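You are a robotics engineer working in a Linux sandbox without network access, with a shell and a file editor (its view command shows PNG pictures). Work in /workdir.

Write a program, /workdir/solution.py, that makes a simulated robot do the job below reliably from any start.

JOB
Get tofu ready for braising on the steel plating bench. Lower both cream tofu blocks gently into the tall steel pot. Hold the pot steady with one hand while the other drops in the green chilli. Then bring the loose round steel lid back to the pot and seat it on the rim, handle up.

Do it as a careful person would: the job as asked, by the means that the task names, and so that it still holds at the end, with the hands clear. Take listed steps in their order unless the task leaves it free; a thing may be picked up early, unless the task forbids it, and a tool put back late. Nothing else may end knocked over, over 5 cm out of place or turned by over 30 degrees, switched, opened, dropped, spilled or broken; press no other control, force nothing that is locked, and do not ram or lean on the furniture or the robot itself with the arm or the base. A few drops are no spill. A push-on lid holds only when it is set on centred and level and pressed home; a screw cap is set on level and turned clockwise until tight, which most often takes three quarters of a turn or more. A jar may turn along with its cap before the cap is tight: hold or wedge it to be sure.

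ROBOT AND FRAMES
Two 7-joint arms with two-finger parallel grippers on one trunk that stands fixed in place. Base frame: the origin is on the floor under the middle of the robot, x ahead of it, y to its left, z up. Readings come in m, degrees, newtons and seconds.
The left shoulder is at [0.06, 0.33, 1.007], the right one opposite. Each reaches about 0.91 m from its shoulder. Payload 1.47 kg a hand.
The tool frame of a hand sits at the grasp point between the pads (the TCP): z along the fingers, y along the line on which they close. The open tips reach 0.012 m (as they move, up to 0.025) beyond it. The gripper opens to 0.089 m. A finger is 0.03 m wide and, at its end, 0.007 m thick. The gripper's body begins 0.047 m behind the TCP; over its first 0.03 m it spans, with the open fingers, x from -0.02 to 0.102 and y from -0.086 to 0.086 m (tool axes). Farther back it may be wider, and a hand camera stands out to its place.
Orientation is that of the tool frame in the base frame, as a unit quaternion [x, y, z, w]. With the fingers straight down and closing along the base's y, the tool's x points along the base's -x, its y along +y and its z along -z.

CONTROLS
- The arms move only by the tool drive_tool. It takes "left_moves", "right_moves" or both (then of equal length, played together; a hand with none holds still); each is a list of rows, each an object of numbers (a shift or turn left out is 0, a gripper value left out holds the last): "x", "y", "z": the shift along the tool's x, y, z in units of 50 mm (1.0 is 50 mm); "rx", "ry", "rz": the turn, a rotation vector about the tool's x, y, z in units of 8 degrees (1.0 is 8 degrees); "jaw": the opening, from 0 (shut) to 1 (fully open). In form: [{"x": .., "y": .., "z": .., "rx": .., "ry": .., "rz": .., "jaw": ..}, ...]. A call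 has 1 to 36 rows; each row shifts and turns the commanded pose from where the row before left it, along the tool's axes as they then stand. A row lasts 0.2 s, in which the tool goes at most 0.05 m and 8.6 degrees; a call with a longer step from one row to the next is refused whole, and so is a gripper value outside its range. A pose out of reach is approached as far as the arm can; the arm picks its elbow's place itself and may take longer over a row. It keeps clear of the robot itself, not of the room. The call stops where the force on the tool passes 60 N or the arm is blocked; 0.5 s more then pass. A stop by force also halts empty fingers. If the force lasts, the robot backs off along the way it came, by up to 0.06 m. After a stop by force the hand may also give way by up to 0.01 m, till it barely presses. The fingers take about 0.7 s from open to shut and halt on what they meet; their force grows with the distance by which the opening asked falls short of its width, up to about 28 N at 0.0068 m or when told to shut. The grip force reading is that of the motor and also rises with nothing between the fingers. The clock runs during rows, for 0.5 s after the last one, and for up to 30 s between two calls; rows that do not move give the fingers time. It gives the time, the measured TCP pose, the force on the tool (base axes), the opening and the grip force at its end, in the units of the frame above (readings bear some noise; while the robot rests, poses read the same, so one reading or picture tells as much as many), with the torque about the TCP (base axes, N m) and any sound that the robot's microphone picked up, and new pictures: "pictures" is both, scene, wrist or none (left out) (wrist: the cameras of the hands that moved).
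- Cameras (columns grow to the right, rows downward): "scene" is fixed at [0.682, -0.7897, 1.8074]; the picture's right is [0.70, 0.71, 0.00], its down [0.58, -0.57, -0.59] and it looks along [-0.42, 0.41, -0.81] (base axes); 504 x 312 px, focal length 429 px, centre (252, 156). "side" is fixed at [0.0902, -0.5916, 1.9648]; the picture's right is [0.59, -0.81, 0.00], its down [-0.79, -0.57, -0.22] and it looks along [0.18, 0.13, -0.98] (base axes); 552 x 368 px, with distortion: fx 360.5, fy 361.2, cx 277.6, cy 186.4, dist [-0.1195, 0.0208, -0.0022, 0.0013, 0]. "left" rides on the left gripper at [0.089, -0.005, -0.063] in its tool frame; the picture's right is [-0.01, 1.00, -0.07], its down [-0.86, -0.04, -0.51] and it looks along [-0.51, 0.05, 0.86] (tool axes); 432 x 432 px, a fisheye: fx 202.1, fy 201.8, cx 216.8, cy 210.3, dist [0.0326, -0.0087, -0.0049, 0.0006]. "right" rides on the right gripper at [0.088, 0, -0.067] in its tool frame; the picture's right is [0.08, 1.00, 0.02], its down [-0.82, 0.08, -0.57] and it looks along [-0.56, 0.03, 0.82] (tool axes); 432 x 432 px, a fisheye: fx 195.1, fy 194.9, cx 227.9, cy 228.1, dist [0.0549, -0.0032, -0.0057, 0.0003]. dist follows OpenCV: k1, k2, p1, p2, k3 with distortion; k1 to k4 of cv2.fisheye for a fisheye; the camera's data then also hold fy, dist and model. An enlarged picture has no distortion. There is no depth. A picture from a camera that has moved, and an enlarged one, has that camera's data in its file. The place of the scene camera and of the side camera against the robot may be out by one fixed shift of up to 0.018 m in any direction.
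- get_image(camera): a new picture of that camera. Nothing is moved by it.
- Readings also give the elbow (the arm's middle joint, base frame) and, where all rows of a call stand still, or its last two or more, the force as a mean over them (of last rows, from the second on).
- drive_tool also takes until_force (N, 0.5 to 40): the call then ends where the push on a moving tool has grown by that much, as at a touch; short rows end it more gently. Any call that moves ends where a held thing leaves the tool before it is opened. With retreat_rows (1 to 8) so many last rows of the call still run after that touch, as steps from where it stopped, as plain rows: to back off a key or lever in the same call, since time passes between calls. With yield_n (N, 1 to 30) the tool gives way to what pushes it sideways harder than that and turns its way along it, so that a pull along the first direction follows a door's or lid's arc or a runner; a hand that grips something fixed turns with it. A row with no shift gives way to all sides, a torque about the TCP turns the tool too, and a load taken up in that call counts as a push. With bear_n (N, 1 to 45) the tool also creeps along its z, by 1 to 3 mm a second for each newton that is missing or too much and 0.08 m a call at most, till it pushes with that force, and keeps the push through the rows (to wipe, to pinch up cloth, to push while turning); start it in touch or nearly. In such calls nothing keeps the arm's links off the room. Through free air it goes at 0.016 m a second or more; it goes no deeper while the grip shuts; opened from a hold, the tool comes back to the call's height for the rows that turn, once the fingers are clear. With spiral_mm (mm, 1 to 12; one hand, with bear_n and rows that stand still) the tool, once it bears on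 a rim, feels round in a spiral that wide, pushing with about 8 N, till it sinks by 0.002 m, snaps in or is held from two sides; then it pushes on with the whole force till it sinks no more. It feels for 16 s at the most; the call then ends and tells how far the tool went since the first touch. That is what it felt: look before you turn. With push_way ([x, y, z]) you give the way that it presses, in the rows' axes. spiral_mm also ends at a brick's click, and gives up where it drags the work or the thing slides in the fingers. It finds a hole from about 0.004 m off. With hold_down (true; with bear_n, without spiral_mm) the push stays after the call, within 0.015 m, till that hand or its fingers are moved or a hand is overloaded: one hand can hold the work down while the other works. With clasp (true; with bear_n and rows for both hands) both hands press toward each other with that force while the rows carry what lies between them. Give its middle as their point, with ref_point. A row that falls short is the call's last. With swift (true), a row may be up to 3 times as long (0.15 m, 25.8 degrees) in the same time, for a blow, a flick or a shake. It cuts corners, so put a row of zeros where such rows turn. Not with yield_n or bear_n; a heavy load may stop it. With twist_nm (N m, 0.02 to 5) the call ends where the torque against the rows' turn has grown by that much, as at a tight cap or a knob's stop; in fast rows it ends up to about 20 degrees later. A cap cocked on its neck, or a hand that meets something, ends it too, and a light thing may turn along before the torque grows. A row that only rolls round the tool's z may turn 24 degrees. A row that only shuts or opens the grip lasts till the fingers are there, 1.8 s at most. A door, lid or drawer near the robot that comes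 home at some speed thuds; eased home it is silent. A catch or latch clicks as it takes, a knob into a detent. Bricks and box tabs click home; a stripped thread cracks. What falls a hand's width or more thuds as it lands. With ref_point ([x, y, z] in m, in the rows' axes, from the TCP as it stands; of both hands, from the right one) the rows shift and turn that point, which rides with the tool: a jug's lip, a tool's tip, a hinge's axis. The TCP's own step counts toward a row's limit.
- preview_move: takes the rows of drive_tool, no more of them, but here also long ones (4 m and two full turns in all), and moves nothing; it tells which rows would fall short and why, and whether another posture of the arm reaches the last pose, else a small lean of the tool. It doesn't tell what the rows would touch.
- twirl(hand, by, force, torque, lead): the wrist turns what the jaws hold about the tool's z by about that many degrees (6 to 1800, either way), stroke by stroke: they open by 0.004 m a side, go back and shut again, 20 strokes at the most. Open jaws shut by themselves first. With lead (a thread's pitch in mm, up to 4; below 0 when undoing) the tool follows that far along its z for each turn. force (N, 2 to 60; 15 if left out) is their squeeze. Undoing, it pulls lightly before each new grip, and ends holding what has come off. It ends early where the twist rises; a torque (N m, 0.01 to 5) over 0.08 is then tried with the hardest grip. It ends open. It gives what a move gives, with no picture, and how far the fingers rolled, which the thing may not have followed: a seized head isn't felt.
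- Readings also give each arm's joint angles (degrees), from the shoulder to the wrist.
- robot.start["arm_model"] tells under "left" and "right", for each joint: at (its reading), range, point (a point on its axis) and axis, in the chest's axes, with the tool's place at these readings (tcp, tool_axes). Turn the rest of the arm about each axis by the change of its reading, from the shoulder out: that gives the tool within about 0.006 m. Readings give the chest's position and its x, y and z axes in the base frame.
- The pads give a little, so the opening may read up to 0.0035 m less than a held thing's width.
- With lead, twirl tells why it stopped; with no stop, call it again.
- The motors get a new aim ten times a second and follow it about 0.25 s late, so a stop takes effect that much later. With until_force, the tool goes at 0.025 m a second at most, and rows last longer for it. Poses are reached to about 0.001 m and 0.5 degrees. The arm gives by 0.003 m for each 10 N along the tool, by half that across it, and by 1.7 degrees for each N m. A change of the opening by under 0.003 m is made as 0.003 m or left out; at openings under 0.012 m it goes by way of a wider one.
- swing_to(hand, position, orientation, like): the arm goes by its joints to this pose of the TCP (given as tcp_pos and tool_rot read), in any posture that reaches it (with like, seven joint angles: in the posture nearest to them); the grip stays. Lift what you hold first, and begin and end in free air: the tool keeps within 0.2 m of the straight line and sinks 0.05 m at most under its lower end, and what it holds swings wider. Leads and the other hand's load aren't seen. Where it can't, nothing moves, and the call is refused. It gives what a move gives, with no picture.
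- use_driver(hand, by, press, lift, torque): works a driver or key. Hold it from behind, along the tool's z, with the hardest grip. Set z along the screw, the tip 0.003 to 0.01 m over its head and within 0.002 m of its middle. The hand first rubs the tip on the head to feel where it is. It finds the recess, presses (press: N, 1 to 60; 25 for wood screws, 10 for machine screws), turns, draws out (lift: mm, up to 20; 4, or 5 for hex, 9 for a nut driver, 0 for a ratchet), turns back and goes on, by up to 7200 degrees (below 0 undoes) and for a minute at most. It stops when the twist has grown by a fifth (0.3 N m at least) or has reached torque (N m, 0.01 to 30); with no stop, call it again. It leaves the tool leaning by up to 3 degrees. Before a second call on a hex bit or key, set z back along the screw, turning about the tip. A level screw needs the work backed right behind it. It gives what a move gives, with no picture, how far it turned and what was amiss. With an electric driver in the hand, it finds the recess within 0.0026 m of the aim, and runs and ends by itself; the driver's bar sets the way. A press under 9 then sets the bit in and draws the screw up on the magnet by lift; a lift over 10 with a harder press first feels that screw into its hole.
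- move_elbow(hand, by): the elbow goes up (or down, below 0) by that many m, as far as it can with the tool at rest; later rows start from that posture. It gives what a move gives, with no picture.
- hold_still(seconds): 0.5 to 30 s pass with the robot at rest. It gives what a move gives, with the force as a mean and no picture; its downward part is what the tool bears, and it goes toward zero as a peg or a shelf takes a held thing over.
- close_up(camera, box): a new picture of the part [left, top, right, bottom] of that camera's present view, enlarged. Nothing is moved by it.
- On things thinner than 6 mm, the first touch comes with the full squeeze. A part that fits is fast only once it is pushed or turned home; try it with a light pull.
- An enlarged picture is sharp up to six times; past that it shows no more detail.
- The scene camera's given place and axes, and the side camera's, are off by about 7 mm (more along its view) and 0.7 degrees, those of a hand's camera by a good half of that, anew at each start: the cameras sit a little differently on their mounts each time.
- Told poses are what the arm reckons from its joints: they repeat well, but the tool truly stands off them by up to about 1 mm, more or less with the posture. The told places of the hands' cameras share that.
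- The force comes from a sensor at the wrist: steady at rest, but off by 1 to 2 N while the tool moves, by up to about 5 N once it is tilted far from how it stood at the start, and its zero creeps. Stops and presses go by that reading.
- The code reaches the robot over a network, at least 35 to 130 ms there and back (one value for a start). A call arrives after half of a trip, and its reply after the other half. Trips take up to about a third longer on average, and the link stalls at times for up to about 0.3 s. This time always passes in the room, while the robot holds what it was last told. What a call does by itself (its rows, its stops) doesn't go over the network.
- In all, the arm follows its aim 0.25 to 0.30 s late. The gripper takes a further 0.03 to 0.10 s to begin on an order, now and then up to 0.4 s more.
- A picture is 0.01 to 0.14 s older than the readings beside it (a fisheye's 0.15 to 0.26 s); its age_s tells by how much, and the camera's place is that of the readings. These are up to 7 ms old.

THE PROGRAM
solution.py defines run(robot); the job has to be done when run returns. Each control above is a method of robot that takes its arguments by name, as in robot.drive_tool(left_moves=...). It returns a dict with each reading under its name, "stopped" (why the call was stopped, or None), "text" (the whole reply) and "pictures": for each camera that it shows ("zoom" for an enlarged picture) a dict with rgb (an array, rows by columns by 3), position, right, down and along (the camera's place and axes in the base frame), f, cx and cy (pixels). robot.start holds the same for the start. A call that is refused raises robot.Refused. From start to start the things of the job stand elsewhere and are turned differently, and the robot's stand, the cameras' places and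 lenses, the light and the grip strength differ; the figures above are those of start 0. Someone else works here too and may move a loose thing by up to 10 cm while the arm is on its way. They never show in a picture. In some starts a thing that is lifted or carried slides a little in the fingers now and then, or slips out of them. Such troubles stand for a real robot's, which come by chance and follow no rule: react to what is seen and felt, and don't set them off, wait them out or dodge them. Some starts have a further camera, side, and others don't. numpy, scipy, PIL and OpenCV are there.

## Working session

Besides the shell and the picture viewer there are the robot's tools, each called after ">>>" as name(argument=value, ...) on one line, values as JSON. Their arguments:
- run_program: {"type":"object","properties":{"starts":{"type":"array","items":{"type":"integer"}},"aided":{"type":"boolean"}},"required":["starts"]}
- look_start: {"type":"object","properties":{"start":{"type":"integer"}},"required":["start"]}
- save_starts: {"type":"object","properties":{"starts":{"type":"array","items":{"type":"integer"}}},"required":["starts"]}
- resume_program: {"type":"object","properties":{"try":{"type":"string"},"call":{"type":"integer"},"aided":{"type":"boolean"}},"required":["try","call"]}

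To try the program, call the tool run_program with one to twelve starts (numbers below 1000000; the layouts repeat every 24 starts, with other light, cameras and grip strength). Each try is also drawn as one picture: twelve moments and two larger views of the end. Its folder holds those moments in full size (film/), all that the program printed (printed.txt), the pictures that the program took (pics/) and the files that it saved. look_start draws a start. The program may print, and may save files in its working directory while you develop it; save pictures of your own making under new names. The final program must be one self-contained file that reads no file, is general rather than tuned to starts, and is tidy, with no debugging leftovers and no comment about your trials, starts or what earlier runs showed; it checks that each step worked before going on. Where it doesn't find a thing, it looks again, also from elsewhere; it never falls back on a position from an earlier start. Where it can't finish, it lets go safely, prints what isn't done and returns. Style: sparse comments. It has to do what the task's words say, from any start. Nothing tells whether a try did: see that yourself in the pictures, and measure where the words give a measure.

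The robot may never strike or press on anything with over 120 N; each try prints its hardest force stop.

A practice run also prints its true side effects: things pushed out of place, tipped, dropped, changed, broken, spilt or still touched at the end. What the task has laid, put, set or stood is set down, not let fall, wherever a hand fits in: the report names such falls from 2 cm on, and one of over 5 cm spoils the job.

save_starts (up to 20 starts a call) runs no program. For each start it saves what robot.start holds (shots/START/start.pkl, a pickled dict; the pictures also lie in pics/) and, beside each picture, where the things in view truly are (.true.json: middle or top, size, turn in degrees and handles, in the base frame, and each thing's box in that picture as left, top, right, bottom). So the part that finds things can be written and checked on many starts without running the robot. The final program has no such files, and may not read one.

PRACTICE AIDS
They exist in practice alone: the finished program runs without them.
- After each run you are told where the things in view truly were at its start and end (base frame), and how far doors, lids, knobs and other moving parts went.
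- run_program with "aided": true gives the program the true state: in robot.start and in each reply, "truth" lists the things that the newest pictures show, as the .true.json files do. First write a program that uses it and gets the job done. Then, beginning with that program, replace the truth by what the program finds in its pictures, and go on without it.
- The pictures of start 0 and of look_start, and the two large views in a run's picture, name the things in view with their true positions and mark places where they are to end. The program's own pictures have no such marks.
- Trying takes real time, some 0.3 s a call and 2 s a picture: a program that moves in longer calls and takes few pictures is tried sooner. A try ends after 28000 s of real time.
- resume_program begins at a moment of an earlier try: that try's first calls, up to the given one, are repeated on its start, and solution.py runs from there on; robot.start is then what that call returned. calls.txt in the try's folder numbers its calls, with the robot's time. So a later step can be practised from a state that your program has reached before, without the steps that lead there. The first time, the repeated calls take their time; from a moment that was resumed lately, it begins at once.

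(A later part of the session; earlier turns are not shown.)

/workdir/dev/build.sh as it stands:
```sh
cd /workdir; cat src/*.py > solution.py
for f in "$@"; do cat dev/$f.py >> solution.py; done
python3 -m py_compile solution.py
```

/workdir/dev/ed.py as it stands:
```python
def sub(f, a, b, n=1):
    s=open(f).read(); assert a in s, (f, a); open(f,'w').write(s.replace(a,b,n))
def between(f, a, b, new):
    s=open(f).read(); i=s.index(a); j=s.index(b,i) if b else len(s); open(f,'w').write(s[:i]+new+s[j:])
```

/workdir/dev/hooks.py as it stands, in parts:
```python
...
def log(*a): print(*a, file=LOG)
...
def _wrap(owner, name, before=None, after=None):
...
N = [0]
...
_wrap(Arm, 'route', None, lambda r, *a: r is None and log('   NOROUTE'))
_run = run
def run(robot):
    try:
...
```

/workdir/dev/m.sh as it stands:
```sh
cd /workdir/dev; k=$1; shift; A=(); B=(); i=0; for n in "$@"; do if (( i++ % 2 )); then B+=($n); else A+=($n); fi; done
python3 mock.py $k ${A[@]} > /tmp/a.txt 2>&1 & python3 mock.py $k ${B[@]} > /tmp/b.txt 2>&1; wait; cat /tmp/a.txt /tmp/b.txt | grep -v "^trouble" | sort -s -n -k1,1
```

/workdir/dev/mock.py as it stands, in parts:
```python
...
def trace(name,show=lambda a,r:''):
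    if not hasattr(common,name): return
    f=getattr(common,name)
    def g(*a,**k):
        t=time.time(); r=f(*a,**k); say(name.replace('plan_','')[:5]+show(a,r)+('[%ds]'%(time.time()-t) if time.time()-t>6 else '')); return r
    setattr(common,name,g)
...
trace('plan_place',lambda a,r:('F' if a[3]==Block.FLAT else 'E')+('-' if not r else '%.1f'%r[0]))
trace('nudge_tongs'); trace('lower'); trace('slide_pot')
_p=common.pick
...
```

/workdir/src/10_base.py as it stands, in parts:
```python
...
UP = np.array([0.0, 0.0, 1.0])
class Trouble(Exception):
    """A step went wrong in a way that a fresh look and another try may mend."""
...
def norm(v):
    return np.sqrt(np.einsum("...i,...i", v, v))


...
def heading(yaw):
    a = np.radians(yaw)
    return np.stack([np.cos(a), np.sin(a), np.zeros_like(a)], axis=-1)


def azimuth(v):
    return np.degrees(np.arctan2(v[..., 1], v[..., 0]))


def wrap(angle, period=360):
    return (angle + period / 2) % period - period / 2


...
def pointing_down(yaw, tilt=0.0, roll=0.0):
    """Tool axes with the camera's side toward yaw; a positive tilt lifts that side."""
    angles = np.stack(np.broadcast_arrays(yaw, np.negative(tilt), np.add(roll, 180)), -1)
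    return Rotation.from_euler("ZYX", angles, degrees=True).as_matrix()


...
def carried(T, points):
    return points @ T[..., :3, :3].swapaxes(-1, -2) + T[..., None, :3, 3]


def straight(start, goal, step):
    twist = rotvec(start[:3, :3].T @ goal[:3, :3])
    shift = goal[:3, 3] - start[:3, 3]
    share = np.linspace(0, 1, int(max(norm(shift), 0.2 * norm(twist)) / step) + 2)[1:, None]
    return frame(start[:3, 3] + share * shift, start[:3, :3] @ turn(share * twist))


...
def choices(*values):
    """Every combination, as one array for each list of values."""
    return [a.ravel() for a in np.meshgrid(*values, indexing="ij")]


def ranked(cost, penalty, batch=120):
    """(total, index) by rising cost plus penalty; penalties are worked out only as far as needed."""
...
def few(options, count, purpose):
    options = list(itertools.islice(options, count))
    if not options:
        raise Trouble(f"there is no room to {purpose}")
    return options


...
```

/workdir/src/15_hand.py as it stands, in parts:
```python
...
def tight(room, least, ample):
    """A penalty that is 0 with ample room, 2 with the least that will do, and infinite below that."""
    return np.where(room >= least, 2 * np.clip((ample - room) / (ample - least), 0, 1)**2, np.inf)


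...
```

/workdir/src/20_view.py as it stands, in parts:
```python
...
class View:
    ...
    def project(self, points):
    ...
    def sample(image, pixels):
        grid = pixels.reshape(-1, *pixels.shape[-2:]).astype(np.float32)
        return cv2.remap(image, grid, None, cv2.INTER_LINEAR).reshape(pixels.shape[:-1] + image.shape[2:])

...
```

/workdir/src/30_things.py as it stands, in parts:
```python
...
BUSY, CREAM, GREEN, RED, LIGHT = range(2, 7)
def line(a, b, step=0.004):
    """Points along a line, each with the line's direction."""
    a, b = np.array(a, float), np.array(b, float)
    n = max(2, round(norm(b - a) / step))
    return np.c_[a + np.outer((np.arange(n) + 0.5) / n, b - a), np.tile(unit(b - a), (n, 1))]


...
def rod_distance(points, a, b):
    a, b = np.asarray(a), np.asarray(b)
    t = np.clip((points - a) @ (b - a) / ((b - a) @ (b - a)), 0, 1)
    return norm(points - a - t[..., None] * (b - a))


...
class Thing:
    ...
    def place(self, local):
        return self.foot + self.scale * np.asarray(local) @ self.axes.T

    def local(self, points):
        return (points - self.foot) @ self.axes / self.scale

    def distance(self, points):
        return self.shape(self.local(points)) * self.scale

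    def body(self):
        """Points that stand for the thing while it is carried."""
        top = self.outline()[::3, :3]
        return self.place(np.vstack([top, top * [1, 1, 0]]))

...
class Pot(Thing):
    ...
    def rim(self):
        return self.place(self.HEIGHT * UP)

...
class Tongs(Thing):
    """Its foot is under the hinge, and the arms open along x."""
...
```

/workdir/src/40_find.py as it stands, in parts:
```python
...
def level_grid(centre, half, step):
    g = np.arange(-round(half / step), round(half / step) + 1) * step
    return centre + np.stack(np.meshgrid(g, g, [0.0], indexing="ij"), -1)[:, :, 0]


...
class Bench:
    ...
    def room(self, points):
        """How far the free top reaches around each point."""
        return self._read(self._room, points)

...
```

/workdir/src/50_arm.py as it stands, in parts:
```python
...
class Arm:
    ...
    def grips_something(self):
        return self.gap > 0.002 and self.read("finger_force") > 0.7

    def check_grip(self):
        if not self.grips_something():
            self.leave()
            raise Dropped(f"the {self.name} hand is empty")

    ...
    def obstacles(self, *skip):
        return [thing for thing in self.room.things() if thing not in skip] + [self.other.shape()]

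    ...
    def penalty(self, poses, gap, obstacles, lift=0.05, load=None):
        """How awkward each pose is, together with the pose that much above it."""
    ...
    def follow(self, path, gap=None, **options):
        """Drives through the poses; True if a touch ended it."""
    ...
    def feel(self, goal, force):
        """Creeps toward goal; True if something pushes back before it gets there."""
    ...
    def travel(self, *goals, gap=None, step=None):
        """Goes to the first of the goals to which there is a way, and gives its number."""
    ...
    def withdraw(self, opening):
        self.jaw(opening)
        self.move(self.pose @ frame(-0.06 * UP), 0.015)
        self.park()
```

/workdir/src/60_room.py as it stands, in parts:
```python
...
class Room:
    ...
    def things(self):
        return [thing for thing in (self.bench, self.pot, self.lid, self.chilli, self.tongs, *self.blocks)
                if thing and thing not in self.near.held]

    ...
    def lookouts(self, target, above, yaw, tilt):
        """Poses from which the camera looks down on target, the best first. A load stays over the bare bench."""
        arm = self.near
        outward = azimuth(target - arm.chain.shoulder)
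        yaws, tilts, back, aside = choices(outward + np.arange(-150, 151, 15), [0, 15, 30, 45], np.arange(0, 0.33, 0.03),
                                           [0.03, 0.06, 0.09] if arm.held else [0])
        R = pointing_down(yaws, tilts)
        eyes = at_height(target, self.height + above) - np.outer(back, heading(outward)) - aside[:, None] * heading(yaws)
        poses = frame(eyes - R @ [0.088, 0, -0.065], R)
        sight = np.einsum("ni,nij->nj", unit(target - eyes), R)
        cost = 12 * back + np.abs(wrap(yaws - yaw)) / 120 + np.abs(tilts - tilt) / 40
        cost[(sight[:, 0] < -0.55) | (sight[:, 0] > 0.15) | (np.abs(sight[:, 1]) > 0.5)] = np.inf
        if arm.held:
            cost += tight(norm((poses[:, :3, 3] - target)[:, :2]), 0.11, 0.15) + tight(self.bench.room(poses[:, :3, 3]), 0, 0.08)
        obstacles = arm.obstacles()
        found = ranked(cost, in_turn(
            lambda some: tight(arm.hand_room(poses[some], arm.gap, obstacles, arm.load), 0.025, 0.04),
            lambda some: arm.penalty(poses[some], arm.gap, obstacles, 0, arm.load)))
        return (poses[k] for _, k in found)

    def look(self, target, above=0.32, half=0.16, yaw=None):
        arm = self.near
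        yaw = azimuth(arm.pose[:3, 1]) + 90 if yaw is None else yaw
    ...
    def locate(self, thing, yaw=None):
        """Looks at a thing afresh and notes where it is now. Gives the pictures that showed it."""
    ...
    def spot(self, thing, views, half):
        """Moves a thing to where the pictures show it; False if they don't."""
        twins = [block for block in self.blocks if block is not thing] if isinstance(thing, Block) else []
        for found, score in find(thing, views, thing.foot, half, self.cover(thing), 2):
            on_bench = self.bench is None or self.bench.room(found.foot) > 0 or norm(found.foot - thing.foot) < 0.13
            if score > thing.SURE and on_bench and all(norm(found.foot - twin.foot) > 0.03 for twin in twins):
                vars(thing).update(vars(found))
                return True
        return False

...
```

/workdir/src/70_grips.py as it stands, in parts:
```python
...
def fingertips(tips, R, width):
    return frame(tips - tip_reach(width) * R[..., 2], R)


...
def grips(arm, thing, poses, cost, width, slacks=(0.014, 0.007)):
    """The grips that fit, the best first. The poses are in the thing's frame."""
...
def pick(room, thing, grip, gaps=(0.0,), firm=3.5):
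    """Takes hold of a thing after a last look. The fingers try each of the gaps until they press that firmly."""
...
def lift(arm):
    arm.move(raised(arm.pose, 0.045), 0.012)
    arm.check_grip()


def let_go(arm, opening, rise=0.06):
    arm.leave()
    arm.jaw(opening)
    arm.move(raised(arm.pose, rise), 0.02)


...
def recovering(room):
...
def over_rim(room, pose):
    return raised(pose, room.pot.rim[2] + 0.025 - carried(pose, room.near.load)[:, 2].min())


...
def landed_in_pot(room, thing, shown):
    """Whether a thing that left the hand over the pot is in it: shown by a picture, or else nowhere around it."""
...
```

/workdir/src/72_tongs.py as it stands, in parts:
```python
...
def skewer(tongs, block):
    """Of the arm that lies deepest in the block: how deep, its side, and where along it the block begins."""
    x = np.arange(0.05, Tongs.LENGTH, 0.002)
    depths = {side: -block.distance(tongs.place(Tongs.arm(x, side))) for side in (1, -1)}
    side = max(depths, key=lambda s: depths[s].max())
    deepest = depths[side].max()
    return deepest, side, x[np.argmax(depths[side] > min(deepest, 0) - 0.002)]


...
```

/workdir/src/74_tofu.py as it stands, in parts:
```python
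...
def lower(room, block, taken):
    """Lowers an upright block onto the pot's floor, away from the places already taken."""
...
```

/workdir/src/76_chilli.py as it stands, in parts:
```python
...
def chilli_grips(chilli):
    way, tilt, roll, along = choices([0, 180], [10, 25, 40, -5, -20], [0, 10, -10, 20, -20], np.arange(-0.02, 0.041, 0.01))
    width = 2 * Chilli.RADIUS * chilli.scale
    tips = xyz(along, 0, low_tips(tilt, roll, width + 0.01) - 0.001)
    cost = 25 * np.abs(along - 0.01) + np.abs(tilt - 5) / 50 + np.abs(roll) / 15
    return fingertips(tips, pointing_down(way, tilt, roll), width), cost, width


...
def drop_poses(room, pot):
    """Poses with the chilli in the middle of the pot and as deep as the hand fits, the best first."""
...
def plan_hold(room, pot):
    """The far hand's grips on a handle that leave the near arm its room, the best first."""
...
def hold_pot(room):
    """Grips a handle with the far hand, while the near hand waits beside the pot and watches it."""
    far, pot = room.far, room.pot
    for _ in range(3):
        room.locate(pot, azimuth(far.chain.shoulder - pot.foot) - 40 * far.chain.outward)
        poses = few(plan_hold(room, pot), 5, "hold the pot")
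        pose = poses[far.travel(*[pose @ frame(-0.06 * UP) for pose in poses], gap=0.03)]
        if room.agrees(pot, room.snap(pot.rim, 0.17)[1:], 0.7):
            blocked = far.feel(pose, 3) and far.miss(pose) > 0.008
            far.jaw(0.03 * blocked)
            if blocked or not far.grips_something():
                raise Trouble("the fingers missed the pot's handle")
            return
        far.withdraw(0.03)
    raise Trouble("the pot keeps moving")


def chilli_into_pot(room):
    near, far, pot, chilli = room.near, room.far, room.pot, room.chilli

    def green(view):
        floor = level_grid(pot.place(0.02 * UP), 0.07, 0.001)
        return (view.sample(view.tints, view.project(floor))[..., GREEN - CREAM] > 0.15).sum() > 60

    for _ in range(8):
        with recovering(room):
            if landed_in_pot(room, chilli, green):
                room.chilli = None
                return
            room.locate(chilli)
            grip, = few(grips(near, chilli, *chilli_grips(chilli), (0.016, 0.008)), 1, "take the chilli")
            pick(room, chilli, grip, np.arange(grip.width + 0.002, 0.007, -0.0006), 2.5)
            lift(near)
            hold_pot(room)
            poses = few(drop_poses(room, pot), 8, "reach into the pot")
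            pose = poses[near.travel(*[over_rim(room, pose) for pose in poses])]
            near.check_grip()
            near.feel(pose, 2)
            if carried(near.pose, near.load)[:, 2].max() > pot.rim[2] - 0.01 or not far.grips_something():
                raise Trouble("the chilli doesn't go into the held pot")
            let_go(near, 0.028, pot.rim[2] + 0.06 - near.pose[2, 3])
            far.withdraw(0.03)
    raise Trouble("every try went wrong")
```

View /workdir/v/a.png

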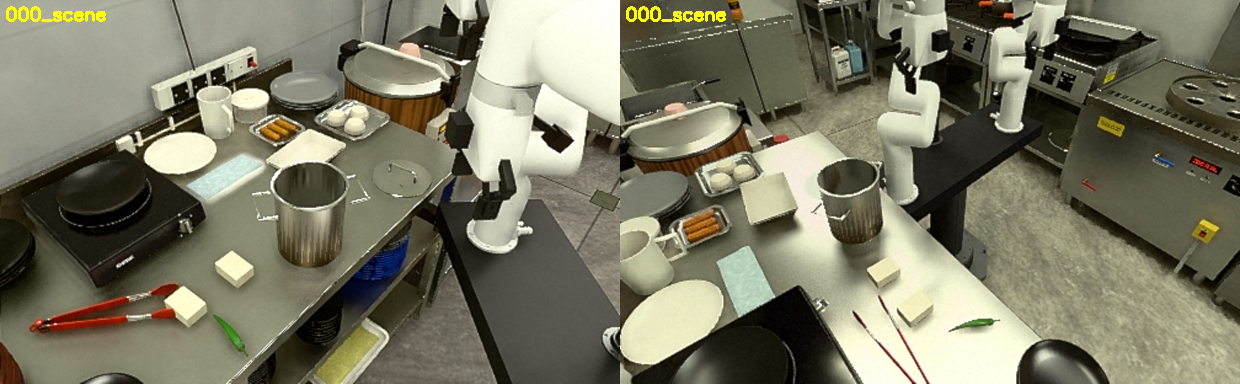

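```bash
cd /workdir && cat > /tmp/e.py <<'E'
import sys; sys.path.insert(0,'/workdir/dev')
from ed import *
sub('src/72_tongs.py','x = np.arange(0.05, Tongs.LENGTH, 0.002)','x = np.arange(0.05, Tongs.LENGTH - 0.018, 0.002)')
f='src/76_chilli.py'
sub(f,'''    return (poses[k] for _, k in found)


def hold_pot''','''    return ((total, poses[k]) for total, k in found)


def holding_place(room):
    """The nearest pose to which the pot can be slid so that the far hand reaches a handle with ease."""
    near, far, pot = room.near, room.far, room.pot
    spots = room.spots(pot.foot, 0.3, 0.07, [pot])
    ways = np.linspace(pot.foot, spots, 8)
    room_on_way = np.min([thing.distance(ways) for thing in room.things() if thing is not pot], axis=0)
    spots = spots[room_on_way.min(0) > min(0.095, room_on_way[0, 0] - 0.003)]
    k, swing = choices(np.arange(len(spots)), np.arange(-75, 76, 25))
    ears = spots[k, None] + Pot.EAR[0] * heading(pot.yaw + swing[:, None] + [-25, 0, 25, 155, 180, 205]) + Pot.EAR[2] * UP
    cost = (6 * norm(spots[k] - pot.foot) + np.abs(swing) / 100 + tight(room.bench.room(spots[k]), 0.07, 0.095)
            + tight(0.9 - norm(ears - far.chain.shoulder).min(1), 0, 0.15) + tight(room.bench.distance(ears).min(1), 0.01, 0.04)
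            + tight(rod_distance(near.chain.shoulder, far.chain.shoulder, spots[k] + 0.15 * UP), 0.08, 0.2)
            + tight(norm(ears - near.chain.shoulder).min(1), 0.11, 0.15))
    places = [replace(pot, foot=spots[k[i]], yaw=pot.yaw + swing[i]) for i in range(len(k))]
    found = ranked(cost, lambda some: [next(plan_hold(room, places[i]), [np.inf])[0] / 3 for i in some], 4)
    return places[few(found, 1, "hold the pot")[0][1]].pose


def slide_pot(room, target):
    """Draws the pot over the bench by its rim."""
    arm, pot = room.near, room.pot
    yaw, side, tilt = choices(np.arange(0, 360, 15), [90, -90], [0, 15])
    tips = pot.scale * (Pot.RADIUS - 0.002) * heading(yaw) + (pot.scale * Pot.HEIGHT - 0.028) * UP
    poses = fingertips(tips, pointing_down(yaw + side, tilt), 0.006)
    cost = np.abs(wrap(yaw + pot.yaw - azimuth(target[:3, 3] - pot.foot), 180)) / 60 + tilt / 40
    cost += arm.penalty(target @ poses, 0.03, arm.obstacles(pot))
    grip, = few(grips(arm, pot, poses, cost, 0.006, (0.024,)), 1, "take the pot")
    path = straight(pot.pose, target, 0.004) @ inv(pot.pose) @ grip.pose
    pick(room, pot, grip)
    try:
        arm.follow(path, until_force=20)
    finally:
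        let_go(arm, grip.opening)


def hold_pot''')
sub(f,'''        poses = few(plan_hold(room, pot), 5, "hold the pot")''','''        poses = [pose for _, pose in few(plan_hold(room, pot), 5, "hold the pot")]''')
between(f,'''def chilli_into_pot''',None,'''def drop_in(room):
    near, far, pot = room.near, room.far, room.pot
    poses = few(drop_poses(room, pot), 8, "reach into the pot")
    pose = poses[near.travel(*[over_rim(room, pose) for pose in poses])]
    near.check_grip()
    near.feel(pose, 2)
    if carried(near.pose, near.load)[:, 2].max() > pot.rim[2] - 0.01 or not far.grips_something():
        raise Trouble("the chilli doesn't go into the held pot")
    let_go(near, 0.028, pot.rim[2] + 0.06 - near.pose[2, 3])
    far.withdraw(0.03)


def chilli_into_pot(room):
    near, pot, chilli = room.near, room.pot, room.chilli
    home, holds = None, 0

    def green(view):
        floor = level_grid(pot.place(0.02 * UP), 0.07, 0.001)
        return (view.sample(view.tints, view.project(floor))[..., GREEN - CREAM] > 0.15).sum() > 60

    for _ in range(12):
        with recovering(room):
            if room.chilli is None:
                if home is None or room.locate(pot) and norm(pot.body() - carried(home, pot.local(pot.body()))).max() < 0.025:
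                    return
                slide_pot(room, home)
            elif landed_in_pot(room, chilli, green):
                room.chilli = None
            elif holds > 2 or next(plan_hold(room, pot), [np.inf])[0] > 5:
                home, holds = pot.pose if home is None else home, 0
                slide_pot(room, holding_place(room))
                room.locate(pot)
            else:
                room.locate(chilli)
                grip, = few(grips(near, chilli, *chilli_grips(chilli), (0.016, 0.008)), 1, "take the chilli")
                pick(room, chilli, grip, np.arange(grip.width + 0.002, 0.007, -0.0006), 2.5)
                lift(near)
                holds += 1
                hold_pot(room)
                drop_in(room)
    raise Trouble("every try went wrong")

''')
sub('src/30_things.py','''    t = np.clip((points - a) @ (b - a) / ((b - a) @ (b - a)), 0, 1)''','''    t = np.clip(((points - a) * (b - a)).sum(-1) / norm(b - a)**2, 0, 1)''')
sub('src/60_room.py','''                vars(thing).update(vars(found))
                return True''','''                vars(thing).update(vars(found), yaw=thing.yaw + wrap(found.yaw - thing.yaw, thing.PERIOD))
                return True''')
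sub('dev/mock.py',"trace('slide_pot')","trace('slide_pot',lambda a,r:'%s y%d'%(a[1][:2,3].round(2),azimuth(a[1][:3,0])));trace('hold_pot',lambda a,r:'%.1f'%next(plan_hold(a[0],a[0].pot))[0])")
E
python3 /tmp/e.py && bash dev/m.sh tcl 12 15 16 21 | sed 's/ sw//g; s/ placeE-//g; s/place//g' | cut -c1-330;  bash dev/m.sh c $(seq 0 47) | sed 's/ sw//g; s/| .*//; s/<chi [0-9.]*>//' | cut -c1-150 | paste - - 
```

```text
12 F1.2 <tof 0.9> E1.0 E0.4 <tof 0.0> <tof 0.0> lower strip(3.6 [ 0.5 -0.1] y108 t25) <ton 0.7> E0.9 <tof 0.6> <tof 0.0> lower <chi 0.7> hold_0.9 xl <lid 0.0> | 11s 1004rows
15 E1.2 <tof 0.4> <tof 0.0> lower E1.2 <tof 0.2> <tof 0.0> lower <chi 0.1> hold_0.9 <lid 0.0> | 8s 725rows
16 F1.6 <tof 1.4> E1.7 E1.1 E1.1 <tof 0.1> xr <tof 0.0> lower E2.9 F2.7 <tof 2.1> xr <tof 0.0> lower <chi 0.7> hold_1.4 <lid 0.3> | 16s 746rows
21 E1.0 <tof 0.2> xr !UNREACH <tof 0.0> lower E1.0 <tof 0.1> <tof 0.0> lower <pot 0.0> slide[ 0.3  -0.55] y116 <chi 0.7> hold_1.1 <pot 0.0> slide[ 0.15 -0.57] y116 <lid 0.5> | 25s 866rows
0  hold_0.8 	1  hold_1.0 
2  hold_1.0 	3  hold_0.6 
4  hold_0.9 	5  hold_1.0 
6  hold_1.0 xl 	7  hold_0.9 
8  hold_0.6 	9  hold_1.5 
10  hold_0.9 	11  hold_1.0 
12  hold_0.9 xl 	13  hold_0.8 
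14  hold_0.8 	15  hold_0.9 
16  hold_1.4 	17  hold_0.6 
18  hold_0.9 	19  hold_0.8 
20  hold_1.1 	21 <pot 0.0> slide[ 0.3  -0.55] y116  hold_1.1 <pot 0.0> slide[ 0.15 -0.57] y116 
22  hold_1.0 	23  hold_0.9 
24 pot[-0.08 -0.  ]  hold_0.8 	25 pot[0.06 0.  ]  hold_0.9 
26 pot[0.01 0.07]  hold_1.2 	27 pot[ 0.02 -0.09]  hold_0.8 
28 pot[ 0.07 -0.06]  hold_0.9 xl !UNREACH 	29 pot[-0.05 -0.  ]  hold_2.1 
30 pot[-0.06  0.03]  hold_1.3 xr xr xr xl 	31 pot[0.09 0.04]  hold_1.0 
32 pot[-0.05 -0.03]  hold_1.2 xl 	33 pot[-0.07 -0.03]  hold_1.5 
34 pot[ 0.03 -0.04]  hold_0.9 	35 pot[ 0.09 -0.03]  hold_0.9 
36 pot[-0.05  0.04]  hold_1.0 	37 pot[-0.06  0.02]  hold_0.9 
38 pot[-0.06 -0.06]  hold_0.8 	39 pot[-0.07 -0.02]  hold_1.1 
40 pot[-0.03 -0.08]  hold_1.5 	41 pot[ 0.03 -0.05]  hold_0.6 
42 pot[-0.08  0.03]  hold_1.0 	43 pot[ 0.03 -0.04] <pot 0.1> slide[ 0.42 -0.51] y103  hold_0.6 <pot 0.1> slide[ 0.44 -0.66] y103 
44 pot[ 0.07 -0.01]  hold_1.2 	45 pot[ 0.03 -0.08] <pot 0.1> slide[ 0.31 -0.56] y116  hold_1.0 <pot 0.1> slide[ 0.19 -0.66] y116 
46 pot[-0.05 -0.04]  hold_1.0 	47 pot[ 0.   -0.09]  hold_0.9 xl 
```

```bash
cd /workdir && cat > /tmp/e.py <<'E'
import sys; sys.path.insert(0,'/workdir/dev')
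from ed import *
f='dev/hooks.py'
sub(f,"""    if h:
        log(""","""    for line in r.get('text', '').splitlines():
        if 'sound' in line.lower() or 'heard' in line.lower(): log('   SOUND', line[:100])
    if h:
        log(""")
sub(f,"_run = run\n","""_print = print
SAID = []
def print(x):
    log('!!!', x); SAID.append(x)
    if len(SAID) < 5 or not x.startswith('Trying'): _print(x.replace('Trying again, since the', '%d:' % N[0]))
_wrap(Arm, 'move', None, None)
_run = run
""")
sub(f,"_wrap(Arm, 'move', None, None)\n","")
E
python3 /tmp/e.py; bash dev/build.sh hooks
```

```text
(no output)
```

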